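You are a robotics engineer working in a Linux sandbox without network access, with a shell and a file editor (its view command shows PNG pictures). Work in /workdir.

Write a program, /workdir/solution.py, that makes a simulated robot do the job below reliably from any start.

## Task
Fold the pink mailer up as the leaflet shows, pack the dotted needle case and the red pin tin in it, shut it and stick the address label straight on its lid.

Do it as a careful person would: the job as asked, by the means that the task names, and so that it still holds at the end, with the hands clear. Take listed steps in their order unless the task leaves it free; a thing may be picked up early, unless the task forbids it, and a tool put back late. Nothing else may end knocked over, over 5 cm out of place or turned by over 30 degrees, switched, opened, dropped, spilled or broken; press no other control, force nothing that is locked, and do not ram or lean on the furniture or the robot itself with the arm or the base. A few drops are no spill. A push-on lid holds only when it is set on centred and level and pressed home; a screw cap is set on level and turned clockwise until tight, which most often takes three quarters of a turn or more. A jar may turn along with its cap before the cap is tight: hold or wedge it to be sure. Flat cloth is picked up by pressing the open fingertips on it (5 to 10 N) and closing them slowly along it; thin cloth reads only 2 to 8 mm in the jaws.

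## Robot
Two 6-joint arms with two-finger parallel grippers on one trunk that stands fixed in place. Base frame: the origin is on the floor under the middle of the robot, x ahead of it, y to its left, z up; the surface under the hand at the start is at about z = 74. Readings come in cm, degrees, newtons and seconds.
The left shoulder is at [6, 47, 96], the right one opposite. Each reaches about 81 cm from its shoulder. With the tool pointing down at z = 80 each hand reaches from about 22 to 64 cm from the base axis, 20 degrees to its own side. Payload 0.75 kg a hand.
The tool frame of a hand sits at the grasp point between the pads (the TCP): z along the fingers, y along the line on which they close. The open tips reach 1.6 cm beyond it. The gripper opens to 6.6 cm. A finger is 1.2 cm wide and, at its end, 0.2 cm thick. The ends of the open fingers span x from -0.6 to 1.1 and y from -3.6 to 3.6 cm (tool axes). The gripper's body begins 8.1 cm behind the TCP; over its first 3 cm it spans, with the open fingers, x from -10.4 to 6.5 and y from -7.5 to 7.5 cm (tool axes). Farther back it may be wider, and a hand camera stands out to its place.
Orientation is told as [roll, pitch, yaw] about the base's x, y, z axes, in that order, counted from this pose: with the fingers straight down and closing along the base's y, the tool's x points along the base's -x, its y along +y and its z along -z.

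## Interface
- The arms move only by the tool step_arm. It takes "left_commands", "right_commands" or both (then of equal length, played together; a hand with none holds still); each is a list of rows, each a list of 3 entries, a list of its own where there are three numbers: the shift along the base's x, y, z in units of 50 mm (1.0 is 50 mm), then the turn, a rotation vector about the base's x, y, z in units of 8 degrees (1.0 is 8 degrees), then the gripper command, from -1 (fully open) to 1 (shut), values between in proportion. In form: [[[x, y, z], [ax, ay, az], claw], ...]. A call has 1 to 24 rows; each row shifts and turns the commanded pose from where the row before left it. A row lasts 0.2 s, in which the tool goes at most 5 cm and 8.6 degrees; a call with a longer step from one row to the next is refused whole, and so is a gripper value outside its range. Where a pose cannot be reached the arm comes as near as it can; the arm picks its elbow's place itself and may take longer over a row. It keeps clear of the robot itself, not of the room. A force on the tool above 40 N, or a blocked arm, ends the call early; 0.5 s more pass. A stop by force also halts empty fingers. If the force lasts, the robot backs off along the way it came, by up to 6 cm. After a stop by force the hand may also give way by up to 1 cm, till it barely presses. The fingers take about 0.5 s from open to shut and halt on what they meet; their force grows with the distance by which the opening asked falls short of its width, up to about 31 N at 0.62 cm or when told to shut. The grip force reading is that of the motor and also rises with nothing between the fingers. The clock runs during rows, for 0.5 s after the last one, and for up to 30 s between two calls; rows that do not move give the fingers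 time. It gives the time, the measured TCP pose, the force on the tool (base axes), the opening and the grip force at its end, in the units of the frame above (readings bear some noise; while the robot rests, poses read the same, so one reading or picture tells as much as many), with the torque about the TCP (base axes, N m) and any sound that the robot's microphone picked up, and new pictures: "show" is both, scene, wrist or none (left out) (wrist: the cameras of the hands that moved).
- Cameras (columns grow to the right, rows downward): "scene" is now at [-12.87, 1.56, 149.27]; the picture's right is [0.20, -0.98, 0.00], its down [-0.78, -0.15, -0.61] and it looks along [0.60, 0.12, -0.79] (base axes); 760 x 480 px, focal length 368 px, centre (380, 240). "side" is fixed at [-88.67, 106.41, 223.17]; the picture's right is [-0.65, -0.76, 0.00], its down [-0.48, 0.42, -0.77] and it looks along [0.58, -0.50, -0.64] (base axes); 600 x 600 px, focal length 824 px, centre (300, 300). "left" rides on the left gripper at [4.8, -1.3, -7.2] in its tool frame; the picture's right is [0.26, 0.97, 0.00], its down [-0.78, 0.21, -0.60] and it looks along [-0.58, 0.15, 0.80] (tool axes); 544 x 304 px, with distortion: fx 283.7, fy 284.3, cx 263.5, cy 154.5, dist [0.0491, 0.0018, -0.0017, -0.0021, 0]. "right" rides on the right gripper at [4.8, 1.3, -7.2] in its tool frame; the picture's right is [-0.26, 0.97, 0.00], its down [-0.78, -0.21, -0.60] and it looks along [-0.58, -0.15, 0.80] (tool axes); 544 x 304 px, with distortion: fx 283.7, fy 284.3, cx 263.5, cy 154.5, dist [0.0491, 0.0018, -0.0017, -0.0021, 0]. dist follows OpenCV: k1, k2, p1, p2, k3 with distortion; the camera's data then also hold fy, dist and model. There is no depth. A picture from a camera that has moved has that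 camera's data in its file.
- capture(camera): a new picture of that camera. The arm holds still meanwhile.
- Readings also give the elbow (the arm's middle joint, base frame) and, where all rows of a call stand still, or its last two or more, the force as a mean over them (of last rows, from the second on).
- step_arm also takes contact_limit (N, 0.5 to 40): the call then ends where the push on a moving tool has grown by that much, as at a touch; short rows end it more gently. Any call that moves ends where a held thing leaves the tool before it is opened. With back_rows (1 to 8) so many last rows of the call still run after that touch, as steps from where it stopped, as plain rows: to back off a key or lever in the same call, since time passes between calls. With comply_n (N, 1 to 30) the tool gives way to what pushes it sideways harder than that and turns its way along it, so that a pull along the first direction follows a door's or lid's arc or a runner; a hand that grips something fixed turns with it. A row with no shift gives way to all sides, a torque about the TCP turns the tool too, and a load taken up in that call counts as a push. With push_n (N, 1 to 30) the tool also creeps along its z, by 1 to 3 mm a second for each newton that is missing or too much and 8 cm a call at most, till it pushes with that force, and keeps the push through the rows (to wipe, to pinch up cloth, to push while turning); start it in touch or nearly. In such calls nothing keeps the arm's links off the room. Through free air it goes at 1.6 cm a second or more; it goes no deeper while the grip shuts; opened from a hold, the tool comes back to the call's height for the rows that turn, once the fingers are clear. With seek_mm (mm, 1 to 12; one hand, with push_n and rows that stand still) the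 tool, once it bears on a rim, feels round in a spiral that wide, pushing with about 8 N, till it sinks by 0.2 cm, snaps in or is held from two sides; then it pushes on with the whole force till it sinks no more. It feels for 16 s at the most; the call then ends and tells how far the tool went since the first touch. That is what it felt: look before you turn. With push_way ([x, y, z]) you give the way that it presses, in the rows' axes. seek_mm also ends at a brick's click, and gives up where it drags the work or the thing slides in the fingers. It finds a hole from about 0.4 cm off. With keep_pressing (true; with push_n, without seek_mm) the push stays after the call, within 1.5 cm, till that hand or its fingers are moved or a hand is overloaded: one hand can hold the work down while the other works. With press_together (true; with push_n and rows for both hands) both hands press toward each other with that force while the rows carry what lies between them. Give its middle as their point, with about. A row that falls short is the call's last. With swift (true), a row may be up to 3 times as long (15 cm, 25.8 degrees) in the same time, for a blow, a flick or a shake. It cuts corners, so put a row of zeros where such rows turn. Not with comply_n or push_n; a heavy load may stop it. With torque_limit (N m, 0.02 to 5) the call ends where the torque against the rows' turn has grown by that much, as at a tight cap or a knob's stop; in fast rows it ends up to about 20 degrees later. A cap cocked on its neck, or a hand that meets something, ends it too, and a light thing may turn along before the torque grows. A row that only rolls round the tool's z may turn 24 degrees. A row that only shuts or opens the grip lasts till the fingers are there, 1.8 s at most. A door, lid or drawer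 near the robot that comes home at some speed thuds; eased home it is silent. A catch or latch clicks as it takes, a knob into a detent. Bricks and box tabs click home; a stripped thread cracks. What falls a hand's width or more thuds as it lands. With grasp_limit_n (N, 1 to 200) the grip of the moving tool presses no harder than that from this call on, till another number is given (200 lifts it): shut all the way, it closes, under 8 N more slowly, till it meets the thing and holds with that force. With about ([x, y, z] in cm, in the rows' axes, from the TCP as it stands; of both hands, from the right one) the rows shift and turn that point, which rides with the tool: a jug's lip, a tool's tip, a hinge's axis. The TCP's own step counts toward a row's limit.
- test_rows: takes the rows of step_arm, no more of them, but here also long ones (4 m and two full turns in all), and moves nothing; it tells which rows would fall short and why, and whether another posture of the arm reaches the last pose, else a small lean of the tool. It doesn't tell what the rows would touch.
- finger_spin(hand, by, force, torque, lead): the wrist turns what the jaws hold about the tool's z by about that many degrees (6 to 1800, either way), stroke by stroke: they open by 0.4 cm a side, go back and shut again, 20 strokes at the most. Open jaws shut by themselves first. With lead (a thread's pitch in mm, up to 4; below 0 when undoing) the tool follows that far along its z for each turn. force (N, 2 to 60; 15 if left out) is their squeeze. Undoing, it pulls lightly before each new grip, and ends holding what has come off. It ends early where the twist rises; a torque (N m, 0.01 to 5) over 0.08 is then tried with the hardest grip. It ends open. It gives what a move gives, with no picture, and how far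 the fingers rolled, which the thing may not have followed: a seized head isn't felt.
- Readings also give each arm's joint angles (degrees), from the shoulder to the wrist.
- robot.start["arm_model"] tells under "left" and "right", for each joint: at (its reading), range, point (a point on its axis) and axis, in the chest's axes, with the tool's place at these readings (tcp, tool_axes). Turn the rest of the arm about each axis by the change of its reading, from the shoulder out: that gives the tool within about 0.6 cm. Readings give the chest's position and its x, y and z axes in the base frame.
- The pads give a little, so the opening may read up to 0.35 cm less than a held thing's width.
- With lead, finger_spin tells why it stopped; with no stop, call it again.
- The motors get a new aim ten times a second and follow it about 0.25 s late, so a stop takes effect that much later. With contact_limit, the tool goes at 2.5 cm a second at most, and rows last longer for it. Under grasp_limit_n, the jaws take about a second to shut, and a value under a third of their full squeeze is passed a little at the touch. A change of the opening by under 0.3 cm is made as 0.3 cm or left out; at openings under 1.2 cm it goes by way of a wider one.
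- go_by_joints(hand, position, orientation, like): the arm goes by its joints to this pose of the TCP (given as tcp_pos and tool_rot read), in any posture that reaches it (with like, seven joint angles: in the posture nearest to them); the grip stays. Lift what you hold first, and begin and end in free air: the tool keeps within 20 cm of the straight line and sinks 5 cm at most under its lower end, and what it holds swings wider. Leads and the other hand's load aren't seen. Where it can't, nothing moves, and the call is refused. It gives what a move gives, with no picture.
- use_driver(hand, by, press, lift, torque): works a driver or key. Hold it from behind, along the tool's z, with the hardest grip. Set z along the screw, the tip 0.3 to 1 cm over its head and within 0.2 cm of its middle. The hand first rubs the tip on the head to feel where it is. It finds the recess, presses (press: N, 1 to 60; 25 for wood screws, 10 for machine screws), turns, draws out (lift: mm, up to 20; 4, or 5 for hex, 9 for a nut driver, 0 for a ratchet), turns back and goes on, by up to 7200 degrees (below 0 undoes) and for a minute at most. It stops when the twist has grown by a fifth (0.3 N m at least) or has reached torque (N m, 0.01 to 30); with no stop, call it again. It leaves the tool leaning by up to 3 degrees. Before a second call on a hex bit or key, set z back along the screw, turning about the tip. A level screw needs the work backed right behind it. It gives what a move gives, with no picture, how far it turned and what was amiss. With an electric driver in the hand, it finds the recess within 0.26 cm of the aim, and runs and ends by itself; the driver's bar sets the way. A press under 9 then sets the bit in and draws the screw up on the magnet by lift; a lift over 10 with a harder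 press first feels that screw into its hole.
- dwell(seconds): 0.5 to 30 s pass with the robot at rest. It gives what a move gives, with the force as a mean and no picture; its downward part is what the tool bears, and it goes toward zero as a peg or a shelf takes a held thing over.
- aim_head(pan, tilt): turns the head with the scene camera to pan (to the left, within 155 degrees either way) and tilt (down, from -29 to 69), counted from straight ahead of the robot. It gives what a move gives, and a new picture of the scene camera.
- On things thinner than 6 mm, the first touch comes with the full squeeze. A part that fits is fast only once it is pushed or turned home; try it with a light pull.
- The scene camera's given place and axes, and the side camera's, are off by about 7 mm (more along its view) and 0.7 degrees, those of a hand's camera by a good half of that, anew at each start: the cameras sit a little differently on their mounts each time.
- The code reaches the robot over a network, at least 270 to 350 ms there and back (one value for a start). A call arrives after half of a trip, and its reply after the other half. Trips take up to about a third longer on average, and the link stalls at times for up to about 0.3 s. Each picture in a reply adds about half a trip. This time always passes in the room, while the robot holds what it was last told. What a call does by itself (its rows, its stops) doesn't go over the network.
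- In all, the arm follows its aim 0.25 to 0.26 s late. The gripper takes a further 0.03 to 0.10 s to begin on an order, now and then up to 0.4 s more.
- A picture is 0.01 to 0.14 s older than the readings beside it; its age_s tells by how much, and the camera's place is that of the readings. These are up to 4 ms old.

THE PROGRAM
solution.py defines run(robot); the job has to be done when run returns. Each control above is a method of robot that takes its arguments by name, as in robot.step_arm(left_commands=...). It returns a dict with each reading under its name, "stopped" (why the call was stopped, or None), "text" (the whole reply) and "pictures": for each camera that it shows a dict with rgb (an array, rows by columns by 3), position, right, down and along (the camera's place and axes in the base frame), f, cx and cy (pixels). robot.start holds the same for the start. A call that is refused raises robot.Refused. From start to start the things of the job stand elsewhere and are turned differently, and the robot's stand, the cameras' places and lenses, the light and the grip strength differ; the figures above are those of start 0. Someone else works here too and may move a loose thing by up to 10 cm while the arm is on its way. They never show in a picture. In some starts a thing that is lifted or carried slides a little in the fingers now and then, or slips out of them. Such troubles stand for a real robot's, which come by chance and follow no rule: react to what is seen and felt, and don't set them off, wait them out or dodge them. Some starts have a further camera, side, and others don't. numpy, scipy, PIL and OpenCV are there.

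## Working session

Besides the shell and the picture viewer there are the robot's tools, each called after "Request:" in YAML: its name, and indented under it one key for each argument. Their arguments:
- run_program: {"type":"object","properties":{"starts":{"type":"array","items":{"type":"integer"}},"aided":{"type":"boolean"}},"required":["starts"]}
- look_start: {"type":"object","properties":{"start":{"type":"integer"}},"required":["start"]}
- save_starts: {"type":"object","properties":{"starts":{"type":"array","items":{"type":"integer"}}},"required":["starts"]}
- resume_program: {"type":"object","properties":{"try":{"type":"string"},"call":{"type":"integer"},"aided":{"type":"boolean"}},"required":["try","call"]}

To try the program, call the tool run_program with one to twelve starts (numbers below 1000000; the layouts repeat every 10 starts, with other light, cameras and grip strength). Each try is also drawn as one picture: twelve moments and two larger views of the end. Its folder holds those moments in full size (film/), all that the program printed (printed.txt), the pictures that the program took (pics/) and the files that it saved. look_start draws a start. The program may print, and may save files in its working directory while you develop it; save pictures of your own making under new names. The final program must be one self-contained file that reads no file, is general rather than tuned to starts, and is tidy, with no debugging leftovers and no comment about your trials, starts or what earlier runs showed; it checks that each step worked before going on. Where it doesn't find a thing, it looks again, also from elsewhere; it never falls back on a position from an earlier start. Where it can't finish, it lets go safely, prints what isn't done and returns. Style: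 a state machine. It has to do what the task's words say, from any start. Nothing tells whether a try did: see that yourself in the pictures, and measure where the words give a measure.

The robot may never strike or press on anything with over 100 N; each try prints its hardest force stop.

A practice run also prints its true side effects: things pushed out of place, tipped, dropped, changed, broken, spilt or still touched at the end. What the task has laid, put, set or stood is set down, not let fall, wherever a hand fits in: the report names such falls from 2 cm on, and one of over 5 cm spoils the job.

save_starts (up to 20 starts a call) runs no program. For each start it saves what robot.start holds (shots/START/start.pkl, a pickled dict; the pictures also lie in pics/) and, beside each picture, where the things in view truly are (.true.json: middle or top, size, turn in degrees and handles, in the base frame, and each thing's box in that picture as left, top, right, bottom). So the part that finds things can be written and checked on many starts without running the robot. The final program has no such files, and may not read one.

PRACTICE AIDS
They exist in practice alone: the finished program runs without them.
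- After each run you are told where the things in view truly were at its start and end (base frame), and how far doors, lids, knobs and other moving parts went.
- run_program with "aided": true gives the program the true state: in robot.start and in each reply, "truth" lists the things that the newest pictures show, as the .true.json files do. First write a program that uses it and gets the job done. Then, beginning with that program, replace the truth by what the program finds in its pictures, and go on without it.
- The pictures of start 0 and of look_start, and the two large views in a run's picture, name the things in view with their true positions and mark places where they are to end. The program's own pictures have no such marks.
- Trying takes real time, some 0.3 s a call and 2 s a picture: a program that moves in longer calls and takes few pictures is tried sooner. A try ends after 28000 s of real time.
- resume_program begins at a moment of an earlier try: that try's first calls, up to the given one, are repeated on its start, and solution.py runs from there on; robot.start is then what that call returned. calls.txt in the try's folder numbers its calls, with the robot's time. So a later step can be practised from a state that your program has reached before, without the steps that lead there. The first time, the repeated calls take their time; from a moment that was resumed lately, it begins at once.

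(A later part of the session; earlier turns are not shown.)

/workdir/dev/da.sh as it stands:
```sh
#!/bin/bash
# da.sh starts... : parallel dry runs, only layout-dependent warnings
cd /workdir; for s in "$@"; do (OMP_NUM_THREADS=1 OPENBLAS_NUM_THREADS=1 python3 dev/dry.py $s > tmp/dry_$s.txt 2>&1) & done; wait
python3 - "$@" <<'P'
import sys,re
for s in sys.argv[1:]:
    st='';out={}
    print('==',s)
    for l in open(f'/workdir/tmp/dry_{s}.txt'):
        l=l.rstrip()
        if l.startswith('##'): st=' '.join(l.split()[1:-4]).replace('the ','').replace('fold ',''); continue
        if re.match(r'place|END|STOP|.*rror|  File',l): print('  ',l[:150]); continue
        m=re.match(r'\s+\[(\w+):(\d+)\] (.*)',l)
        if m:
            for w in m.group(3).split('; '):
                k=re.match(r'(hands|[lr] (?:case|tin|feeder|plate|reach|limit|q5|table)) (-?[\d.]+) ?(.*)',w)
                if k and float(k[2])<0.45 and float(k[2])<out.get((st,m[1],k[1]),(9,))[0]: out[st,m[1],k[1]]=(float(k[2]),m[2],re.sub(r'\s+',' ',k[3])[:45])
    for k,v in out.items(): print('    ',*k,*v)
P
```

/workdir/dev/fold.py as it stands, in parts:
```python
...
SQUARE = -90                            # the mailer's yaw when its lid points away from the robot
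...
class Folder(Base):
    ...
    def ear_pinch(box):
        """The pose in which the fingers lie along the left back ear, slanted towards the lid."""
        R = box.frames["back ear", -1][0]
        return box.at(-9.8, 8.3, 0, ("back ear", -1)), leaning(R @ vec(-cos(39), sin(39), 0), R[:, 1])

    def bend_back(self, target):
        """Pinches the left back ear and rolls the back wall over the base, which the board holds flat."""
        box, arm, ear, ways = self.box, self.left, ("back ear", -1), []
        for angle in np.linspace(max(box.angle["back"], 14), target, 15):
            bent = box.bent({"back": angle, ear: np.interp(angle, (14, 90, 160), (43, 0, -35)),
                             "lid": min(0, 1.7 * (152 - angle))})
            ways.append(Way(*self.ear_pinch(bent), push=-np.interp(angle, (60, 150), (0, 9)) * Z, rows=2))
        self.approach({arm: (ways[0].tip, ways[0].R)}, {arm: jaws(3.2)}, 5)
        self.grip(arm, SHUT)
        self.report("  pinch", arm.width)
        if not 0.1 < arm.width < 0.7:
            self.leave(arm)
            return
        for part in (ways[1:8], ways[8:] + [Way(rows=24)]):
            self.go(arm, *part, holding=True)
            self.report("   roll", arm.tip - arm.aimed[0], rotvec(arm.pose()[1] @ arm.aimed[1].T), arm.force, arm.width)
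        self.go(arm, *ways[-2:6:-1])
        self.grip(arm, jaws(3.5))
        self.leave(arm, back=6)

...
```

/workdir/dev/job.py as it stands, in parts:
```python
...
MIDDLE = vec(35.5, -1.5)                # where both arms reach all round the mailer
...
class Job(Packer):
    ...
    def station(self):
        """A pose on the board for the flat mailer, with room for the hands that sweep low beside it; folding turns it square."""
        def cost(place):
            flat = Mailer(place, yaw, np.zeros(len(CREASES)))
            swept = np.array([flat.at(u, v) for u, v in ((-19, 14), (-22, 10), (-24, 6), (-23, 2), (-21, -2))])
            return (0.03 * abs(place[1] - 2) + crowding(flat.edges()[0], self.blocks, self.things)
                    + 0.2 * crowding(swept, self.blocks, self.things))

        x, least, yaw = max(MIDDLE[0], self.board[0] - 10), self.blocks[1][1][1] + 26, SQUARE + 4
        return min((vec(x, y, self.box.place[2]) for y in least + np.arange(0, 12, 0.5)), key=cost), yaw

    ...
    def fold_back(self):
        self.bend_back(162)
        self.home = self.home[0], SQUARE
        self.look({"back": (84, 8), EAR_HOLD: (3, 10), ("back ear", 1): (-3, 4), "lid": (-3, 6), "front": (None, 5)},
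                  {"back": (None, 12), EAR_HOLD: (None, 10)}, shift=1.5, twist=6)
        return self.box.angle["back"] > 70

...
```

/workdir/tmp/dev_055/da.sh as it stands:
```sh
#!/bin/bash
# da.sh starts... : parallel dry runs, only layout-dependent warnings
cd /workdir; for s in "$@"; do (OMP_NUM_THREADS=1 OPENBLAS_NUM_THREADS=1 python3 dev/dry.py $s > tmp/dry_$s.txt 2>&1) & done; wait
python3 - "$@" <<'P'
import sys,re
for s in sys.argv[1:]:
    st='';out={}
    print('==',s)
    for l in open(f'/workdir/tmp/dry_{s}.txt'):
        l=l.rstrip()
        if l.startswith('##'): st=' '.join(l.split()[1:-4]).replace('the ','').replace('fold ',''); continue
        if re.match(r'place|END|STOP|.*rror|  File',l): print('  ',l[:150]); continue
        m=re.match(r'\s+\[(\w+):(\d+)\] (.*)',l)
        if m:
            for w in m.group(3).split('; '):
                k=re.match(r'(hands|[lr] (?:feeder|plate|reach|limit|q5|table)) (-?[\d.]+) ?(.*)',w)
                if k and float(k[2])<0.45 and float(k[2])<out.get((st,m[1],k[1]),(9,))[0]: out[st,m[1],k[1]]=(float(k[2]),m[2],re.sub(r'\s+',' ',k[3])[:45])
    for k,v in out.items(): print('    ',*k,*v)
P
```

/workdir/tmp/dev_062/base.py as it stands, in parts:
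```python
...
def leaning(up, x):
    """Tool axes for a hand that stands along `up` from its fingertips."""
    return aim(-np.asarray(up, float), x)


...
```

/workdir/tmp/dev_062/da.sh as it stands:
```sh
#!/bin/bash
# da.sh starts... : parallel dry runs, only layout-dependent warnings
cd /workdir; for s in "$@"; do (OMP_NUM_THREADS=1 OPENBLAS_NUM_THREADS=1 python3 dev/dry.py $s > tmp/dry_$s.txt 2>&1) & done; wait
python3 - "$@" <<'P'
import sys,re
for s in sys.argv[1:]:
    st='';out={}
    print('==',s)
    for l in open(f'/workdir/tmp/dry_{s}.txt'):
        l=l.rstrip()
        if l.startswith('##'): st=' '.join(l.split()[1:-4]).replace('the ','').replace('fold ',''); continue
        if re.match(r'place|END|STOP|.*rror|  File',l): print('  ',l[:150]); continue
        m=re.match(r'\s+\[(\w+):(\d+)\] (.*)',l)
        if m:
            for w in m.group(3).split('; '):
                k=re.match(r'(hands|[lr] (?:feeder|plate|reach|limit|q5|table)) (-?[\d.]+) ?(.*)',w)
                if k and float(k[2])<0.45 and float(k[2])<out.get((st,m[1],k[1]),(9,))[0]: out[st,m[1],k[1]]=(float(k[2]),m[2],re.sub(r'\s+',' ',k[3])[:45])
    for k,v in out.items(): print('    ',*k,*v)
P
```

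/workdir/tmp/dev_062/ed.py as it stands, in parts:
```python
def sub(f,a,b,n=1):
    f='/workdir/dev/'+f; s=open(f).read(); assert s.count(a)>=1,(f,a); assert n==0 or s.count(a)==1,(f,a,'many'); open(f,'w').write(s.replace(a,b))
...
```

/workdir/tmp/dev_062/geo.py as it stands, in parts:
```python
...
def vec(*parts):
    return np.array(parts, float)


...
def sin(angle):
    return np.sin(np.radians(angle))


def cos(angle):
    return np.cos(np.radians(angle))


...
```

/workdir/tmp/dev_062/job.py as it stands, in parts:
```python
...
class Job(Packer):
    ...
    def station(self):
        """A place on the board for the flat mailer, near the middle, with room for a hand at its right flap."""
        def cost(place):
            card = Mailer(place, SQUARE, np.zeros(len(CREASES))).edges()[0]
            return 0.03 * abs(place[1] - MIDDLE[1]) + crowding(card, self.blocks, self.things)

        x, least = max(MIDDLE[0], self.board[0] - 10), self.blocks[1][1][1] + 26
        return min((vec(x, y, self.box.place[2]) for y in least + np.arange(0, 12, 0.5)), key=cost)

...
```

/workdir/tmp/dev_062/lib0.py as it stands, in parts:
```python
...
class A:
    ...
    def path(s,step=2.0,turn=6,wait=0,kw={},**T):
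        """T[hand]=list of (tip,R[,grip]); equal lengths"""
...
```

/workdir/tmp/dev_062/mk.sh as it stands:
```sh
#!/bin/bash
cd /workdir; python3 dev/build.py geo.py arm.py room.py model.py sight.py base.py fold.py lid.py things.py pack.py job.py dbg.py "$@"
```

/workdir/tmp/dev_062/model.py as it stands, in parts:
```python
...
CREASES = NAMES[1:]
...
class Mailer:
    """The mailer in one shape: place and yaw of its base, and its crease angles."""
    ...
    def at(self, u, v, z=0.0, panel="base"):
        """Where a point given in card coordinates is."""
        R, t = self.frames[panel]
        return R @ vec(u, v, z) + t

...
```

```bash
cd /workdir; cat dev/lid.py dev/base.py dev/dbg.py dev/ed.py dev/build.py
```

```text
# ----------------------------------------------------------------- the lid

class Closer(Folder):
    def hold_side(self, s):
        """Takes the finished side wall s between the jaws and bears on it."""
        box, arm = self.box, self.hand(s)
        self.approach({arm: (box.at(7.96 * s, -0.8, 3.3), stance(box, s, 0, 30, 0))}, {arm: jaws(3)}, 6)
        self.grip(arm, SHUT)
        self.go(arm, Way(push=-6 * Z, rows=2), free=False, leading=0)
        self.report("   side held", arm.width, arm.force)
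        return 0.7 < arm.width < 1.3

    def bend_wing(self, s, target):
        """Pinches a wing of the upright lid from above and turns it far inwards."""
        box, arm, wing, ways = self.box, self.hand(s), ("wing", s), []
        rest = box.angle[wing]
        for angle in np.linspace(rest, target, 12):
            bent = box.bent({wing: angle})
            R = bent.frames[wing][0]
            ways.append(Way(bent.at(s * (WING_U + 2.9), 16.7, 0, wing),
                            leaning(R @ vec(s * sin(25), cos(25), 0), s * R[:, 0]), rows=2))
            ways[-1].angle = angle
        self.approach({arm: (ways[0].tip, ways[0].R)}, {arm: jaws(3)}, 6)
        self.grip(arm, SHUT)
        self.report("   wing", arm.width)
        if 0.1 < arm.width < 0.7:
            for part in (ways[1:7], ways[7:] + [Way(rows=14)]):
                self.go(arm, *part, free=False, holding=True)
                self.report("   wing", box.local(arm.tip) - box.local(arm.aimed[0]), arm.force, arm.width)
            self.go(arm, *[way for way in ways[-2::-1] if way.angle > rest_angle(target, True) - 5], free=False)
            self.belief.expect({wing: (rest_angle(target, True), 8)})
        self.let_go(arm)

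    def bend_tuck(self, s, target):
        """Pinches the tuck and tips it forwards while the lid leans back."""
        box, arm = self.box, self.hand(s)
        lid, tuck, rest = box.angle["lid"], box.angle["tuck"], rest_angle(target - 12, True)

        def pinch(lid, tuck, **more):
            bent = box.bent({"lid": lid, "tuck": tuck})
            R = bent.frames["tuck"][0]
            return Way(bent.at(2.5 * s, 21.9, 0, "tuck"), leaning(R @ vec(s * sin(15), cos(15), 0), s * R[:, 0]), **more)

        first = min(tuck, 60 - lid)
        ways = [pinch(lid * (1 - k) - 49 * k, first + k * (target - first), rows=2) for k in np.linspace(0, 1, 12)]
        self.approach({arm: (pinch(lid, tuck).tip, ways[0].R)}, {arm: jaws(3 + 0.1 * (tuck - first))}, 6 - 0.06 * (tuck - first))
        self.grip(arm, SHUT)
        self.report("   tuck", arm.width)
        if 0.1 < arm.width < 0.7:
            for part in (ways[1:7], ways[7:] + [Way(rows=14)]):
                self.go(arm, *part, free=False, holding=True)
                self.report("   tuck", box.local(arm.tip) - box.local(arm.aimed[0]), arm.force, arm.width)
            self.go(arm, pinch(-28, 90, rows=5), pinch(-8, rest, rows=5), free=False)
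            self.belief.expect({"tuck": (rest, 6), "lid": (-14, 8)})
        self.let_go(arm)

    def squeeze_ways(self, s, target):
        """The path on which one finger folds a wing against the lid while the other backs the lid."""
        box, wing, ways = self.box, ("wing", s), []
        rest, R, back = box.angle[wing], stance(box, s, 50, box.angle["lid"], 90), -box.frames["lid"][0][:, 2]
        for angle in np.linspace(rest - 20, target, 12):
            bent = box.bent({wing: angle})
            finger = bent.at(s * (WING_U + 3.1), 16.4, -SKIN - 0.45 * max(sin(angle), 0) ** 2, wing)
            width = (box.at(0, 16.4, -SKIN - np.interp(angle, (90, 115), (0.7, 0)), "lid") - finger) @ back
            push = 0.6 * spring(bent, wing, rest, 0.27, 3.1)
            ways.append(Way(finger + across(R, back) * width / 2, R, jaws(width), push - back * (push @ back), rows=2))
        return ways

    def squeeze_wings(self, target):
        box = self.box
        paths = {self.hand(s): self.squeeze_ways(s, target) for s in (-1, 1)}
        self.approach({arm: (ways[0].tip, ways[0].R) for arm, ways in paths.items()}, {arm: ways[0].grip for arm, ways in paths.items()}, 4)
        for part in (slice(1, 7), slice(7, 10), slice(10, None)):
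            self.move({arm: ways[part] for arm, ways in paths.items()}, free=False)
            self.report("   wings", *[box.local(arm.tip) - box.local(arm.aimed[0]) for arm in paths], self.left.width, self.right.width)
        self.move({arm: [Way(rows=5)] + [Way(way.tip, way.R, way.grip, rows=2) for way in ways[-2:1:-1]] for arm, ways in paths.items()})
        self.leave(*paths, back=5)
        self.belief.expect({("wing", s): (rest_angle(target, True), 10) for s in (-1, 1)})

    def hold_rim(self, s):
        """Where a hand bears on the finished side wall s, clear of the lid."""
        return self.box.at(8.1 * s, -2, 5.8), stance(self.box, s, 33, 8, 180)

    def shut_ways(self, s):
        """The path on which one finger lowers the lid while the other steers the tuck behind the front wall."""
        box, ways = self.box, []
        lid, tuck = box.angle["lid"], box.angle["tuck"]
        for lowered, folded, reach, lean, slack in (
                (lid - 7, tuck - 7, 3.0, -15, 2.0), (lid, tuck, 3.0, -15, 1.5), (max(lid, 15), tuck + 6, 3.0, -15, 0.6),
                (32, tuck + 6, 3.4, -15, 0), (48, tuck + 6, 4.1, -5, 0), (51, 86, 4.1, 8, 0), (52, 102, 4.1, 14, 0),
                (52, 119, 4.0, 20, 0), (58, 120, 3.4, 25, 0), (65, 118, 2.9, 32, 0), (71, 115, 2.5, 37, 0)):
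            bent, R = box.bent({"lid": lowered, "tuck": folded}), stance(box, s, 12, lean, -90)
            front, back, inward = bent.at(2.5 * s, 20.5 + reach, -SKIN - 0.05, "tuck"), across(R, box.v), bent.frames["lid"][0][:, 2]
            width = (bent.at(0, 17, -SKIN - 0.05, "lid") - front) @ inward / (back @ inward) + slack
            on_tuck = spring(bent, "tuck", tuck, 0.45, reach)
            on_lid = (0.55 * (lowered - max(lid, rest_angle(lowered))) - np.linalg.norm(on_tuck) * (reach + LID * cos(folded))) / 6.5
            ways.append(Way(front + back * width / 2, R, jaws(width), 0.7 * (on_tuck + max(on_lid, 0) * inward), rows=3))
        for angle, lean in ((73, 15), (75, -3), (82, -8), (90, -8)):
            bent, R = box.bent({"lid": angle, "tuck": 180 - angle}), stance(box, s, 8, lean, -90)
            ways.append(Way(bent.at(2.5 * s, 17.9, -SKIN, "lid") - across(R, box.v) * 2.1, R, jaws(4.2), -2 * Z, rows=3))
        return ways

    def steer(self, arm, ways, extra):
        """Runs ways against a spring with an extra push; gives the extra push that brings the hand to the last of them."""
        self.go(arm, *[Way(way.tip, way.R, way.grip, way.push + extra, way.rows) for way in ways], free=False)
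        for _ in range(2):
            miss = arm.aimed[0] - arm.tip
            self.report("   steer", -miss @ self.box.R, arm.push, arm.force, arm.width)
            if np.linalg.norm(miss) < 0.3:
                break
            self.go(arm, Way(push=arm.push + 0.8 * arm.stiffness() @ miss, rows=3), free=False)
        return arm.push - ways[-1].push

    def shut_lid(self, s):
        """Steers lid and tuck into the box and presses the lid home."""
        box, arm, holder, ways = self.box, self.hand(s), self.hand(-s), self.shut_ways(s)
        self.approach({holder: self.hold_rim(-s), arm: (ways[0].tip, ways[0].R)}, {holder: SHUT, arm: ways[0].grip}, 6)
        self.press(holder, 20)
        extra = np.zeros(3)
        for part in (ways[1:6], ways[6:8], ways[8:9], ways[9:11]):
            extra = self.steer(arm, part, extra)
        for part in (ways[11:13], ways[13:]):
            self.go(arm, *part, free=False)
            self.report("   lid", box.local(arm.tip) - box.local(arm.aimed[0]), arm.force, arm.width)
        self.press(arm, 10)
        self.go(arm, Way(rows=18), free=False)
        self.report("   down", box.local(arm.tip), arm.force)
        self.leave(arm, holder)
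        self.report("   left")
        self.belief.expect({("wing", 1): (90, 1), ("wing", -1): (90, 1)})

# --------------------------------------------------------------------- job

class Lost(Exception):
    """The mailer cannot be made out from anywhere."""


def leaning(up, x):
    """Tool axes for a hand that stands along `up` from its fingertips."""
    return aim(-np.asarray(up, float), x)


def gaze(arm, target, R, distance):
    """Where the fingertips go for the hand camera to have the target between them."""
    return target - distance * R @ vec(-0.45, 0.13 * arm.side, 0.88)


class Base(Body):
    def __init__(self, robot):
        super().__init__(robot)
        self.belief = Belief()
        self.blocks = [(vec(-30, -70, 70), vec(18, 70, 83.3))]
        self.things, self.views = [], []

    @property
    def box(self):
        return self.belief.box

    def adopt(self, belief):
        self.belief = belief
        for arm in self.arms:
            arm.offset = belief.state[JOINT[arm.name]].copy()

    def report(self, *words):
        pass

    def view(self, name):
        """The newest picture of a camera, taken now if the last move gave none."""
        picture = self.reply.get("pictures", {}).get(name)
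        if picture is None:
            picture = self.robot.capture(camera=name)["pictures"][name]
        view = View(name, picture, {arm.name: arm for arm in self.arms}.get(name))
        view.correct(self.belief.state)
        return view

    def rest_pose(self, arm):
        return vec(27, 38 * arm.side, 97), leaning(Z, -X)

    def travel(self, poses, grip=None, **options):
        """Takes hands to {arm: (tip, R)} on straight lines and lets them settle."""
        paths = {arm: arm.swing_to(*pose) + [Way(rows=1)] for arm, pose in poses.items()}
        for ways in paths.values():
            ways[0].grip = grip
        self.move(paths, step=4.5, swing=8, **options)

    @property
    def level(self):
        """The height of the board."""
        return self.box.place[2] - SKIN

    def survey_pose(self, pan=0, tilt=52):
        """Draws the hands aside and turns the head to the board."""
        self.travel({arm: self.rest_pose(arm) for arm in self.arms}, OPEN)
        self.note(self.robot.aim_head(pan=pan, tilt=tilt))

    def survey(self):
        """Finds the mailer with the head."""
        for pan, tilt in ((0, 52), (12, 58), (-12, 46)):
            self.survey_pose(pan, tilt)
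            share = self.belief.search(self.view("scene"))
            self.report("head", round(share, 2), self.belief.state[POSE])
            if share > FITS:
                return True
        return False

    def calibrate(self):
        """Shows the mailer to both hand cameras in several postures, which tells the errors of arms and cameras."""
        place, shares = np.clip(self.box.place, (30, -7, 0), (41, 7, 200)), []
        for lean, x, out in ((vec(0, 0.5, 1), -X, 4), (vec(-0.1, 0.1, 1), Y, 13), (vec(0.1, 0.2, 1), X, 11),
                             (vec(0.35, 0.6, 1), Y, 6), (vec(-0.3, -0.1, 1), -X, 12)):
            poses = {}
            for arm in self.arms:
                mirror = vec(1, arm.side, 1)
                R = leaning(lean * mirror, x * mirror)
                tip = gaze(arm, place + (2, out * arm.side, 0), R, 14)
                poses[arm] = vec(tip[0], arm.side * max(arm.side * tip[1], 12 + arm.side * place[1]), max(tip[2], 86)), R
            self.travel(poses, show="wrist")
            shares.append([self.belief.observe([self.view(arm.name)], reach=60) for arm in self.arms])
            self.adopt(self.belief)
        self.report("calibrate", np.array(shares).T.ravel())
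        return (np.array(shares) > FITS).sum(0).min() >= 3
ARM_MODEL={'left': {'at': [42.39, 14.3, 0.0, 82.33, 0.0, 84.36, 42.16], 'range': [[-175.0, 175.0], [-104.0, 70.0], [0.0, 0.0], [2.0, 178.0], [-175.0, 175.0], [-105.0, 126.0], [-175.0, 175.0]], 'point': [[6.0, 47.0, -4.8], [6.0, 47.0, 0.0], [6.0, 47.0, 0.0], [15.73, 38.11, 27.6], [30.41, 24.72, 25.29], [37.74, 18.02, 24.14], [37.61, 18.15, 13.66]], 'axis': [[0.0, 0.0, -1.0], [0.6742, 0.7386, 0.0], [0.0, 0.0, 0.0], [0.6742, 0.7386, 0.0], [-0.7336, 0.6697, 0.1155], [0.6742, 0.7386, 0.0], [0.0128, -0.0117, 0.9999]], 'slides': [False, False, False, False, False, False, False], 'tcp': [37.49, 18.26, 4.16], 'tool_axes': [[-0.9999, 0.0032, 0.0121], [0.0033, 0.9999, 0.0116], [-0.012, 0.0117, -0.9999]]}, 'right': {'at': [51.75, 15.18, 0.0, 77.61, 0.17, 88.13, 51.47], 'range': [[-175.0, 175.0], [-104.0, 70.0], [0.0, 0.0], [2.0, 178.0], [-175.0, 175.0], [-105.0, 126.0], [-175.0, 175.0]], 'point': [[6.0, -47.0, -4.81], [6.0, -47.0, 0.0], [6.0, -47.0, 0.0], [14.42, -36.32, 27.39], [26.79, -20.63, 26.42], [32.97, -12.79, 25.93], [32.84, -12.9, 15.46]], 'axis': [[0.0, 0.0, 1.0], [-0.7853, 0.6191, 0.0], [0.0, 0.0, 0.0], [-0.7853, 0.6191, 0.0], [0.6184, 0.7844, -0.0487], [-0.7852, 0.6192, 0.003], [-0.0123, -0.0108, -0.9999]], 'slides': [False, False, False, False, False, False, False], 'tcp': [32.73, -13.0, 5.96], 'tool_axes': [[-0.9999, -0.0038, 0.0116], [-0.004, 0.9999, -0.0107], [-0.0115, -0.0108, -0.9999]]}}
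import time,pickle
np.set_printoptions(precision=2,suppress=True,linewidth=200)
LOG=[];T={}
KNOWN={'t','taken','chest position','chest axes','head pan, tilt'}|{h+'_'+k for h in HANDS for k in ['tcp_pos','tool_rot','force','wrist_torque','gripper_width','gripper_force','joint angles','elbow']}
class Spy:
    def __init__(s,r): s.r=r; s.start=dict(r.start); print('model' if 'arm_model' in s.start else 'nomodel',end=' '); s.start.setdefault('arm_model',ARM_MODEL); s.Refused=r.Refused; s.log('start',r.start,{})
    def log(s,n,r,k):
        T['now']=set()
        for t in r.get('truth') or []: T[t['name']]=t; T['now'].add(t['name'])
        LOG.append({a:(v if a!='pictures' else {c:{a:b for a,b in p.items() if a!='rgb'} for c,p in v.items()}) for a,v in r.items()}); LOG[-1].update(real=time.time(),call=n,args=k)
        for l in r['text'].split('\n'):
            if l.split(':')[0] in KNOWN or any(w in l for w in('joints allow','mean force','still pressing','changed by as much','stops so far')): continue
            print('   !',len(LOG)-1,l[:200])
        return r
    def __getattr__(s,n): return lambda **k:s.log(n,getattr(s.r,n)(**k),k)
def tstate():
    if 'pink mailer' not in T: return ''
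    m=T['pink mailer']; ab=lambda n:''.join(w[0] for w in n.split()[2:]).upper()
    return f"M{m['centre']}{m['yaw']:.0f}/{m['tilt']} "+' '.join(f"{ab(n)}={T[n]['now']:.0f}" for n in sorted(T['now']) if 'now' in T[n] and abs(T[n]['now'])>1.5)
WATCH=[]
def watch():
    t=T.get(WATCH[0]); m=T.get('pink mailer')
    if not t or not m: return ''
    c,u,v=tframe(); d=vec(*t['centre'])-c
    return f"{'' if WATCH[0] in T['now'] else 'old '}{t['centre']} uvz{vec(d@u,d@v,d[2])} yaw{t['yaw']-m['yaw']:.0f}/{t['tilt']} M{m['centre']}{m['yaw']:.0f}"
def tframe():
    m=T['pink mailer']; c=vec(*m['centre']); c[2]=74.9; y=m['yaw']
    return c,vec(cos(y),sin(y),0),vec(-sin(y),cos(y),0)
def run(robot):
    import sys,traceback
    old=sys.stdout; sys.stdout=open('out.txt','w'); t0=time.time()
    try: main(Spy(robot))
    except Exception as e: print('EXC',repr(e),[(f.name,f.lineno) for f in traceback.extract_tb(e.__traceback__)[1:]])
    finally:
        print('real',round(time.time()-t0)); sys.stdout.close(); sys.stdout=old
        pickle.dump(LOG,open('log.pkl','wb'))
class Dev(Job):
    def report(self,*w):
        if w[0]=='##':
            WATCH[:]=[v for k,v in (('needle','dotted needle case'),('pin tin','red pin tin'),('label','address label')) if k in w[1]]
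            print('##',w[1],'n',len(LOG)-1+OFFSET[0],'t',round(self.reply['t'])); return
        print(*w, '|',tstate() if not WATCH or w[0]=='look' else watch()) if T else print(*w)
        if w[0]=='look':
            b=self.box; print('     n',len(LOG)-1+OFFSET[0],'t',round(self.reply['t']),b.place,round(b.yaw,1),{short(n):round(a) for n,a in b.angle.items() if abs(a)>2})
    def checkpoint(self,state,stopped):
        if not stopped and state: save(self,state)
def main(robot):
    j=Dev(robot); state=restore(j) or 'get bearings'
    if 'tweak' in globals(): state=tweak(j,state) or state
    stuck=j.work(state); j.retire(); print('END',stuck,{k:v for k,v in j.visits.items() if v>1},round(j.reply['t']))
dry_main=main
def short(n): return n if isinstance(n,str) else 'LR'[n[1]>0]+''.join(w[0] for w in n[0].split())
OFFSET=[0]
def save(j,stage):
    if 'DRY' in globals(): return
    last=max(i for i,r in enumerate(LOG) if r['call']!='capture')
    extra={k:v for k,v in vars(j).items() if k not in('robot','left','right','arms','reply','belief','things','views')}; extra['things']=[dict(vars(t)) for t in j.things]
    pickle.dump(dict(t=j.reply['t'],tip=j.reply['left_tcp_pos'],stage=stage,call=last+OFFSET[0],state=j.belief.state,cover=j.belief.cover,arms=[dict(vars(a)) for a in j.arms],extra=extra),open(f'ck_{last+OFFSET[0]:03}_{stage.replace(" ","_")}.pkl','wb'))
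def restore(j):
    import base64,zlib
    if 'DRY' in globals() or j.reply['t']<1: return None
    c=min(pickle.loads(zlib.decompress(base64.b64decode(CK))),key=lambda c:abs(c['t']-j.reply['t'])+np.abs(np.subtract(c['tip'],j.reply['left_tcp_pos'])).sum())
    j.belief.state,j.belief.cover=c['state'],c['cover']; vars(j).update(c['extra']); OFFSET[0]=c['call']
    for k,v in enumerate(j.things): j.things[k]=object.__new__(Thing); vars(j.things[k]).update(v)
    j.visits={**dict.fromkeys(STATES,0),**j.visits}
    for a,v in zip(j.arms,c['arms']): vars(a).update(v)
    print('restored',c['stage'],c['call'],c['t'],j.reply['t']); return c['stage']
def sub(f,a,b,n=1):
    f='/workdir/dev/'+f; s=open(f).read(); assert s.count(a)>=1,(f,a); assert n==0 or s.count(a)==1,(f,a,'many'); open(f,'w').write(s.replace(a,b))
def between(f,a,b,new):
    f='/workdir/dev/'+f; s=open(f).read(); i=s.index(a); j=s.index(b,i) if b else len(s); open(f,'w').write(s[:i]+new+s[j:])
import sys,glob,pickle,os,json
tab=json.load(open('dev/starts.json')) if os.path.exists('dev/starts.json') else {}
for f in glob.glob('shots/*/start.pkl'):
    s=f.split('/')[1]
    if s not in tab:
        d=pickle.load(open(f,'rb')); tab[s]=[d['pictures']['scene']['f'],d['head pan, tilt'][0]]
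json.dump(tab,open('dev/starts.json','w'))
import zlib,base64
src=''.join(open('dev/'+f).read()+'\n' for f in sys.argv[1:] if f.endswith('.py'))
src+='CK='+repr(base64.b64encode(zlib.compress(pickle.dumps([pickle.load(open(f,'rb')) for f in sys.argv[1:] if f.endswith('.pkl')]))))+'\n'
src+='STARTS='+repr({int(k):v for k,v in tab.items()})+'''
def which(robot):
    try: k=(robot.start['pictures']['scene']['f'],robot.start['head pan, tilt'][0])
    except Exception: return -1
    return min(STARTS,key=lambda s:abs(STARTS[s][0]-k[0])+abs(STARTS[s][1]-k[1]))
'''
open('solution.py','w').write(src); compile(src,'s','exec')
```

```bash
cd /workdir; python3 - <<'P'
import sys; sys.path.insert(0,'dev')
from ed import *
sub('fold.py','box.at(-9.8, 8.3, 0, ("back ear", -1)), leaning(R @ vec(-cos(39), sin(39), 0), R[:, 1])','box.at(-9.8, 8.45, 0, ("back ear", -1)), leaning(R @ vec(-cos(36), sin(36), 0), R[:, 1])')
sub('fold.py','(43, 0, -35)','(43, 0, -32)')
sub('job.py','"""A pose on the board for the flat mailer, with room for the hands that sweep low beside it; folding turns it square."""','"""A pose on the board for the flat mailer, with room for the hands that sweep low beside it."""')
sub('job.py','flat = Mailer(place, yaw, np.zeros(len(CREASES)))','flat = Mailer(place, SQUARE, np.zeros(len(CREASES)))')
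sub('job.py','x, least, yaw = max(MIDDLE[0], self.board[0] - 10), self.blocks[1][1][1] + 26, SQUARE + 4','x, least = max(MIDDLE[0], self.board[0] - 10), self.blocks[1][1][1] + 26')
sub('job.py','key=cost), yaw','key=cost), SQUARE')
sub('job.py','        self.home = self.home[0], SQUARE\n','')
sub('lid.py','(lid - 7, tuck - 7, 3.0, -15, 2.0), (lid, tuck, 3.0, -15, 1.5), (max(lid, 15), tuck + 6, 3.0, -15, 0.6),','(lid - 7, tuck - 7, 3.0, 3, 2.0), (lid, tuck, 3.0, 0, 1.8), (max(lid, 15), tuck + 6, 3.0, -14, 0.7),')
P
for s in 30 31 32 33 34 35 36 37 38 39; do echo -n "$s: "; grep -a -A3 -E "^## fold the (front|back) wall" runs/062_start$s/out.txt | grep -a -E "^   (front|pinch)|  pinch" | head -3 | grep -a -o "M\[[^]]*\][-0-9]*" | tr '\n' ' '; grep -a -A12 "^## fold the back wall" runs/062_start$s/out.txt | grep -a "^look" | grep -a -o "M\[[^]]*\][-0-9]*" | tr '\n' ' '; echo; done; cat dev/arm.py
```

```text
30: M[35.9, 2.9, 75.0]-89 M[36.2, 2.7, 75.0]-87 M[35.7, 3.0, 75.0]-91 M[36.1, 2.0, 75.1]-87 
31: M[36.0, 1.5, 75.0]-89 M[36.3, 1.4, 75.0]-87 M[35.7, 1.6, 75.0]-91 M[36.9, 0.4, 75.0]-84 
32: M[35.9, 5.2, 75.0]-88 M[36.3, 5.0, 75.0]-86 M[35.6, 5.3, 75.0]-90 M[34.6, 5.3, 75.1]-96 
33: M[36.8, 6.8, 75.0]-89 M[37.1, 6.7, 75.0]-87 M[36.6, 6.9, 75.0]-91 M[37.0, 6.2, 75.0]-88 
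34: M[36.2, -0.5, 75.0]-89 M[36.3, -0.6, 75.0]-88 M[35.8, -0.3, 75.0]-92 M[36.6, -1.3, 75.0]-88 
35: 
36: M[36.0, 0.4, 75.0]-92 M[36.1, 0.3, 75.0]-92 M[35.6, 0.6, 75.0]-95 M[35.1, 0.1, 75.1]-97 
37: M[35.9, -0.7, 75.0]-89 M[36.0, -0.8, 75.0]-88 M[35.4, -0.4, 75.0]-92 M[34.3, -0.3, 75.1]-98 
38: M[36.3, -2.0, 75.0]-89 M[36.5, -2.1, 75.0]-88 M[35.9, -1.8, 75.0]-92 M[36.1, -2.8, 75.0]-93 
39: M[42.2, 4.0, 75.0]-104 M[42.5, 3.8, 75.0]-102 M[42.5, 3.8, 75.1]-102 M[42.5, 3.8, 75.1]-102 M[42.4, 3.7, 76.1]-109 M[42.4, 3.7, 76.1]-109 

# -------------------------------------------------------------------- arms

JOINTS = [0, 1, 3, 4, 5, 6]                             # the joints that move
PLAY = vec(0.14, 0.78, 0.43, 0.2, 0.2, 0.16)            # lag by friction, degrees
STIFFNESS = vec(1.2, 4.6, 4.0, 0.8, 1.5, 0.2)           # N m per degree


class Stopped(Exception):
    """The robot broke off a move."""


class Arm:
    """One arm: its kinematics, its last reading and what it has been told.

    Poses are those of the point between the fingertips. The joints truly
    stand at their readings plus `offset`, which the hand camera measures.
    """

    def __init__(self, name, start):
        model, chest = start["arm_model"][name], vec(*start["chest position"])
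        self.name = name
        self.side = 1 if name == "left" else -1
        self.zero = np.array(model["at"])[JOINTS]
        self.limits = np.array(model["range"])[JOINTS] + (0.7, -0.7)
        self.limits[2, 0] += 10         # the elbow is never quite stretched
        self.points = np.array(model["point"])[JOINTS] + chest
        self.axes = np.array([unit(a) for a in np.array(model["axis"])[JOINTS]])
        self.home_R = orthonormal(np.array(model["tool_axes"]).T)
        self.home_tip = model["tcp"] + chest + self.home_R @ TIP
        self.offset = np.zeros(6)
        self.read(start)
        self.grip = jaws(self.width)
        self.goal, self.told, self.lead = self.q.copy(), self.q.copy(), np.zeros(6)
        self.push, self.trust = np.zeros(3), 0.0

    def forward(self, q):
        """Fingertip place, tool axes and Jacobian (per degree) at these angles."""
        R, t, points, axes = np.eye(3), np.zeros(3), [], []
        for point, axis, angle in zip(self.points, self.axes, q - self.zero):
            points.append(R @ point + t)
            axes.append(R @ axis)
            Q = turn(axis * angle)
            t, R = t + R @ (point - Q @ point), R @ Q
        tip, axes = R @ self.home_tip + t, np.array(axes)
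        return tip, R @ self.home_R, np.vstack([np.radians(np.cross(axes, tip - points).T), axes.T])

    def inverse(self, tip, R, q):
        """Angles near q for a pose, or for the nearest that can be reached, and by how much they miss it."""
        best, damping, (low, high) = None, 1e-4, self.limits.T
        for _ in range(40):
            at, axes, J = self.forward(q)
            miss = np.r_[tip - at, rotvec(R @ axes.T)]
            if best is None or miss @ miss < best[1] @ best[1] - 1e-5:
                best, damping = (q, miss, J), max(damping / 4, 1e-4)
            else:
                (q, miss, J), damping = best, damping * 10
            if np.abs(miss).max() < 5e-3 or damping > 1:
                break
            pull = J.T @ miss
            J = J * ~((q <= low) & (pull < 0) | (q >= high) & (pull > 0))
            step = np.linalg.solve(J.T @ J + damping * np.eye(6), J.T @ miss)
            q = np.clip(q + step * min(1, 15 / max(np.abs(step).max(), 1e-9)), low, high)
        return best[0], np.abs(best[1]).max()

    def read(self, reply):
        R = from_rpy(reply[self.name + "_tool_rot"])
        tip = reply[self.name + "_tcp_pos"] + R @ TIP
        self.q = self.inverse(tip, R, np.array(reply[self.name + "_joint angles"])[JOINTS])[0]
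        self.force = vec(*reply[self.name + "_force"])
        self.width = reply[self.name + "_gripper_width"]

    def pose(self, q=None):
        return self.forward((self.q if q is None else q) + self.offset)[:2]

    @property
    def tip(self):
        return self.pose()[0]

    @property
    def aimed(self):
        return self.pose(self.goal)

    def solve(self, tip, R, near):
        q, miss = self.inverse(tip, R, near + self.offset)
        return q - self.offset, miss

    def posture(self, tip, R):
        """Angles for a pose with the elbow up and the wrist least twisted, and their miss."""
        waist = self.side * np.degrees(np.arctan2(self.points[0][1] - tip[1], tip[0] - self.points[0][0]))
        guess = (waist, 35, 80, 0, 70) if R[2, 2] < -0.6 or R[0, 2] < 0.7 else (waist + 20, 20, 130, -100, 55)
        found = [self.solve(tip, R, vec(*guess, roll)) for roll in (-110, 0, 110)]
        return min(found, key=lambda option: option[1] + 1e-4 * np.abs(option[0][3:]).sum() + 0.04 * (option[0][4] < 0))

    def swing_to(self, tip, R):
        """Waypoints on a straight line to a pose, the wrist turning the way that its joints allow."""
        start, q = self.aimed[0], self.posture(tip, R)[0]
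        parts = int(np.ceil(np.abs(q - self.goal).max() / 30 + 1e-6))
        return [Way(start + (tip - start) * k / parts, self.pose(self.goal + (q - self.goal) * k / parts)[1])
                for k in range(1, parts + 1)]

    def tcp(self, q):
        tip, R, _ = self.forward(q)
        return tip - R @ TIP, R

    def bracing(self, q, push):
        """Joint offsets with which the tool exerts this force."""
        return np.degrees(self.forward(q)[2][:3].T @ push) / 100 / STIFFNESS

    def stiffness(self):
        """The force, per cm, with which the joints resist a shift of the fingertips."""
        J = self.forward(self.q)[2][:3]
        return np.linalg.inv(np.degrees(J / STIFFNESS) @ J.T / 100)


class Way:
    """A waypoint; what is left out stays. `push`, a force to exert there, ends when the hand moves on."""

    def __init__(self, tip=None, R=None, grip=None, push=None, rows=1):
        self.tip, self.R, self.grip, self.push, self.rows = tip, R, grip, push, rows


class Body:
    """Plays waypoints on both arms, leading each joint by its friction lag."""

    def __init__(self, robot):
        self.robot = robot
        self.left, self.right = self.arms = [Arm(name, robot.start) for name in HANDS]
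        self.reply, self.clicks = robot.start, 0

    def other(self, arm):
        return self.right if arm is self.left else self.left

    def note(self, reply):
        self.reply = reply
        self.clicks += bool(re.search(r"heard:.*click", reply["text"]))
        for arm in self.arms:
            arm.read(reply)
        return reply

    @staticmethod
    def spread(paths, step, swing):
        """Cuts lists of waypoints into rows that run together."""
        rows = {arm: [] for arm in paths}
        last = {arm: (*arm.aimed, arm.grip, arm.push) for arm in paths}
        longest = max(len(ways) for ways in paths.values())
        for ways in zip(*(ways + [Way()] * (longest - len(ways)) for ways in paths.values())):
            legs, count = {}, 1
            for arm, way in zip(paths, ways):
                tip, R, grip, push = last[arm]
                last[arm] = (tip if way.tip is None else way.tip, R if way.R is None else way.R,
                             grip if way.grip is None else way.grip,
                             push * (way.tip is None) if way.push is None else way.push)
                push = push * (way.tip is None or way.push is not None)
                legs[arm] = tip, last[arm][0] - tip, R, rotvec(last[arm][1] @ R.T), push
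                count = max(count, way.rows, np.linalg.norm(legs[arm][1]) / step, np.linalg.norm(legs[arm][3]) / swing)
            count = int(np.ceil(count - 0.01))
            for arm, (tip, shift, R, twist, push) in legs.items():
                rows[arm] += [(tip + shift * k, turn(twist * k) @ R, last[arm][2], push + (last[arm][3] - push) * k)
                              for k in np.arange(1, count + 1) / count]
        return rows

    def move(self, paths, step=3.0, swing=6.0, free=True, leading=20, holding=False, show=None, **options):
        """Runs {arm: [Way, ...]}.

        Unless a hand is `holding` something, the move goes on when card slides off the fingers.
        """
        plans = {}
        for arm, rows in self.spread(paths, step, swing).items():
            goal, lead, plans[arm] = arm.goal, arm.lead, []
            braced = goal + arm.bracing(goal, arm.push)
            for tip, R, grip, push in rows:
                goal, before = arm.solve(tip, R, goal)[0], braced
                braced = goal + arm.bracing(goal, push)
                lead = np.clip(lead + leading * (braced - before), -PLAY, PLAY)
                plans[arm].append((np.clip(braced + lead, *arm.limits.T), grip, goal, lead, push))
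        idle = {arm: (arm.told, arm.grip, arm.goal, arm.lead, arm.push) for arm in self.arms if arm not in plans}
        slips = shortfalls = 0
        while any(plans.values()):
            plans = self.limit_steps(plans)
            pictures = {"show": show} if show and all(len(plan) <= 24 for plan in plans.values()) else {}
            done = self.send({arm: plan[:24] for arm, plan in plans.items()}, {**options, **pictures})
            plans, stop = {arm: plan[done:] for arm, plan in plans.items()}, self.reply["stopped"]
            shortfalls += "out of reach" in self.reply["text"]
            if shortfalls > 8 or stop and ("held thing" not in stop or holding or slips > 5):
                raise Stopped(stop or "out of reach")
            if stop:
                # The stop has taken the preload off both hands, so the idle one gets it back first.
                slips += 1
                plans = {arm: [(arm.told, arm.grip, arm.goal, arm.lead, arm.push)] * 2 + plan
                         for arm, plan in plans.items() if arm not in idle}
                rows = max(map(len, plans.values()))
                plans.update({arm: [entry] * rows for arm, entry in idle.items() if "push_n" not in options})
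        for arm in paths if free else ():
            if not arm.push.any():
                arm.told = arm.told + (1 - arm.trust) * (arm.q - arm.goal)
                arm.trust = 0.6

    @staticmethod
    def limit_steps(plans):
        """Splits rows that the leads have made longer than a row may be."""
        split = {arm: [] for arm in plans}
        for entries in zip(*plans.values()):
            before = {arm: split[arm][-1][0] if split[arm] else arm.told for arm in plans}
            parts = 1
            for arm, entry in zip(plans, entries):
                (p0, R0), (p1, R1) = arm.tcp(before[arm]), arm.tcp(entry[0])
                parts = max(parts, np.linalg.norm(p1 - p0) / 4.7, np.linalg.norm(rotvec(R1 @ R0.T)) / 8.2)
            parts = int(np.ceil(parts))
            for arm, (told, *rest) in zip(plans, entries):
                split[arm] += [(before[arm] + (told - before[arm]) * k / parts, *rest) for k in range(1, parts + 1)]
        return split

    def send(self, plans, options):
        """Plays up to 24 rows; gives how many of them were finished."""
        commands = {}
        for arm, plan in plans.items():
            poses = [arm.tcp(q) for q in [arm.told] + [entry[0] for entry in plan]]
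            commands[arm.name + "_commands"] = [
                [((p1 - p0) / 5).tolist(), (rotvec(R1 @ R0.T) / 8).tolist(), float(entry[1])]
                for (p0, R0), (p1, R1), entry in zip(poses, poses[1:], plan)]
        reply = self.note(self.robot.step_arm(**commands, **options))
        if reply["stopped"]:
            row = int(re.search(r"in row (\d+)|$", reply["stopped"]).group(1) or 1)
        else:
            row = int(re.search(r"out of reach.*?row (\d+)|\Z", reply["text"]).group(1) or 24)
        for arm, plan in plans.items():
            arm.told, arm.grip, arm.goal, arm.lead, arm.push = plan[min(row, len(plan)) - 1]
            arm.trust *= "push_n" not in options
        for arm in self.arms:
            if reply["stopped"] or arm.name + " hand out of reach" in reply["text"]:
                arm.goal, arm.told, arm.lead, arm.push, arm.trust = arm.q.copy(), arm.q.copy(), np.zeros(6), np.zeros(3), 0.0
        return row - bool(reply["stopped"])

    def grip(self, arm, grip, limit=None):
        """Works the jaws alone and waits for them."""
        options = {} if limit is None else {"grasp_limit_n": limit}
        arm.grip = grip
        self.note(self.robot.step_arm(**{arm.name + "_commands": [[[0, 0, 0], [0, 0, 0], grip]]}, **options))

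    def go(self, arm, *ways, **options):
        self.move({arm: list(ways)}, **options)

    def insist(self, arm, *ways):
        """Runs a way out of contact, taking it up again from its second point if the robot breaks it off."""
        try:
            self.go(arm, *ways)
        except Stopped:
            self.go(arm, *ways[1:])
```

```bash
cd /workdir; dev/da.sh 5 9
```

```text
== 5
   place (array([36.8,  1.6, 75. ]), -86) right right ('inner', 1)
   place (array([36.8,  1.6, 75. ]), -86) left left ('back ear', -1)
   END None {'place the mailer': 2} 1119
     back wall bend_back l limit 0.3 1257 [ 45.7 32.6 124.6 172.8 29.2 -94. ] @6
     shut lid shut_lid r reach -1.6 1529 @3
     shut lid shut_lid r limit 0.0 1529 [ 38.8 58.6 12.7 17.8 109.5 -42.2] @3
     shut lid steer r reach 0.3 1517 @0
     shut lid steer r limit 0.0 1517 [ 40.6 63.1 12.7 19.4 105.9 -42.7] @0
     stick label on insist r plate 0.1 325 rail@3
== 9
   place (array([37.5,  4. , 75. ]), -86) left left ('back ear', -1)
   END None {} 1076
     back wall bend_back l tin -0.1 1257 rail@6
     shut lid shut_lid r reach -1.7 1529 @3
     shut lid shut_lid r limit 0.0 1529 [ 38.7 58.6 12.7 17.8 109.5 -42.2] @3
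     shut lid steer r reach 0.3 1517 @0
     shut lid steer r limit 0.0 1517 [ 40.5 63.1 12.7 19.4 105.9 -42.7] @0
     stick label on insist r plate 0.1 325 rail@3
```

```bash
cd /workdir; dev/mk.sh; dev/da.sh 5 9; cat dev/dry.py | head -70
```

```text
== 5
   place (array([36.8,  1.6, 75. ]), -90) right right ('inner', 1)
   place (array([36.8,  1.6, 75. ]), -90) left left ('back ear', -1)
   END None {'place the mailer': 2} 1119
     back wall bend_back l tin -0.2 1257 d405@0
     stick label on insist r plate 0.1 325 rail@3
== 9
   place (array([37.5,  4. , 75. ]), -90) left left ('back ear', -1)
   END None {} 1075
     back wall bend_back l tin -0.4 1257 rail@6
     stick label on insist r plate 0.1 325 rail@3
# dry run: python3 dev/dry.py start  (uses solution.py; perfect robot, belief = expectation)
import sys,pickle,json,glob,numpy as np
from scipy.spatial import cKDTree
from scipy import ndimage
G={}; exec(open('/workdir/solution.py').read(),G); globals().update({k:v for k,v in G.items() if not k.startswith('__')})
np.set_printoptions(precision=1,suppress=True,linewidth=200)
def truth(s):
    T={}
    for k in (s%10,s%10+10):
        for f in glob.glob(f'/workdir/shots/{k}/pics/*.true.json'):
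            for t in json.load(open(f))['things']: T[t['name']]=t
    return T
def dense(width,side):
    P=[];K=[]
    def box(k,xs,ys,ds):
        for x in xs:
            for y in ys:
                for d in ds: P.append((x,y,-d)); K.append(k)
    L=lambda a,b:np.linspace(a,b,int(abs(b-a)/.7)+2)
    for d in np.arange(0,9.6,.5):
        for s in (-1,1): box('tip' if d<3.1 else 'finger',L(-min(.6+.42*d,3.5),min(.6+.15*d,1.7)),s*(width/2+L(0,min(.2+.25*d+.3*max(d-4,0),2.6))),[d])
    box('rail',L(-3,2.3),L(-7.5,7.5),[9.7,10.8,12])
    box('cube',L(3.7,6.2),L(-1.1,1.1)-1.3*side,[8.3,9.3,10.3])
    for x,d in ((-10.6,12.3),(-9.6,11.9),(-8.7,11.5),(-7.7,12.4),(-6.7,13.4),(-10.2,13.4),(-9.7,14.5),(-7.8,15),(-6,15.5),(-4.7,14)): box('d405',[x],L(-2.3,2.3),[d])
    for a in range(0,360,30): box('wrist',[3.3*cos(a)],[3.3*sin(a)],L(13,24))
    return np.array(P),np.array(K)
DT=[ndimage.distance_transform_edt(np.pad(CHART!=k,300,constant_values=True))/20 for k in range(len(NAMES))]
def to_panels(box,P):
    out=[]
    for k,n in enumerate(NAMES):
        R,t=box.frames[n]; l=(P-t)@R
        r=np.clip(((l[:,1]+12)*20+300.5).astype(int),0,1359); c=np.clip(((l[:,0]+21)*20+300.5).astype(int),0,1439)
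        out.append(np.hypot(DT[k][r,c],l[:,2])-SKIN)
    return np.array(out)
def to_box(P,lo,hi): return np.linalg.norm(np.maximum(np.maximum(lo-P,P-hi),0),axis=1)
class Dry:
    class Refused(Exception): pass
    def __init__(s,n):
        s.start=pickle.load(open(f'/workdir/shots/{n}/start.pkl','rb')); s.T=truth(n); s.t=0; s.calls=0
        s.arms={h:Arm(h,s.start) for h in HANDS}; s.cmd={h:a.tcp(a.q) for h,a in s.arms.items()}; s.w={h:6.6 for h in HANDS}
    def reply(s,dt):
        s.t+=dt+.9; s.calls+=1; s.w={h:max(w,.2) for h,w in s.w.items()}; r=dict(t=s.t,stopped=None,text='',pictures={})
        for h,a in s.arms.items():
            p,R=a.tcp(a.q); M=R@DOWN.T; q=np.zeros(7); q[JOINTS]=a.q
            r.update({h+'_tcp_pos':p,h+'_tool_rot':np.degrees([np.arctan2(M[2,1],M[2,2]),-np.arcsin(M[2,0]),np.arctan2(M[1,0],M[0,0])]),h+'_joint angles':q,h+'_force':[0,0,0],h+'_gripper_width':s.w[h],h+'_gripper_force':0})
        return r
    def step_arm(s,**k):
        for h,a in s.arms.items():
            rows=k.get(h+'_commands',[]); assert len(rows)<=24
            for sh,tw,g in rows:
                assert np.linalg.norm(sh)<=1 and np.linalg.norm(tw)*8<=8.6 and abs(g)<=1,(sh,tw,g)
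                p,R=s.cmd[h]; s.cmd[h]=p,R=p+5*np.array(sh),turn(8*np.array(tw))@R; a.q=a.inverse(p+R@TIP,R,a.q)[0]; s.w[h]=(1-g)/2*6.6 if k.get('grasp_limit_n')!=6 else 5.3
        return s.reply(.2*max(len(k.get(h+'_commands',[])) for h in HANDS))
    def dwell(s,seconds): return s.reply(seconds)
    def __getattr__(s,n): return lambda **k:s.reply(.5)
LAST=[None]; _bent=Mailer.bent; _way=Way.__init__; _move=Body.move
def bent(self,a): LAST[0]=_bent(self,a); return LAST[0]
def way(self,*a,**k): _way(self,*a,**k); self.shape,LAST[0]=LAST[0],None
Mailer.bent=bent; Way.__init__=way
LIM=float(sys.argv[2]) if len(sys.argv)>2 else .6
def move(self,paths,step=3.0,swing=6.0,**k):
    worst={}; f=sys._getframe(1)
    while f.f_code.co_name in('go','travel','touch','approach','leave','hold','press'): f=f.f_back
    def low(key,v,info=''):
        if v<worst.get(key,(1e9,))[0]: worst[key]=(v,info)
    lab=self.robot.T['address label']['centre']; save={a:(a.goal,a.grip,a.push) for a in self.arms}; box=self.box
    for i in range(max(len(w) for w in paths.values())):
        leg={a:w[i:i+1] for a,w in paths.items()}; shapes=[w[0].shape for w in leg.values() if w and w[0].shape is not None]
        if shapes: box=shapes[0]
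        rows=self.spread(leg,1.5,6); n=len(next(iter(rows.values())))
```

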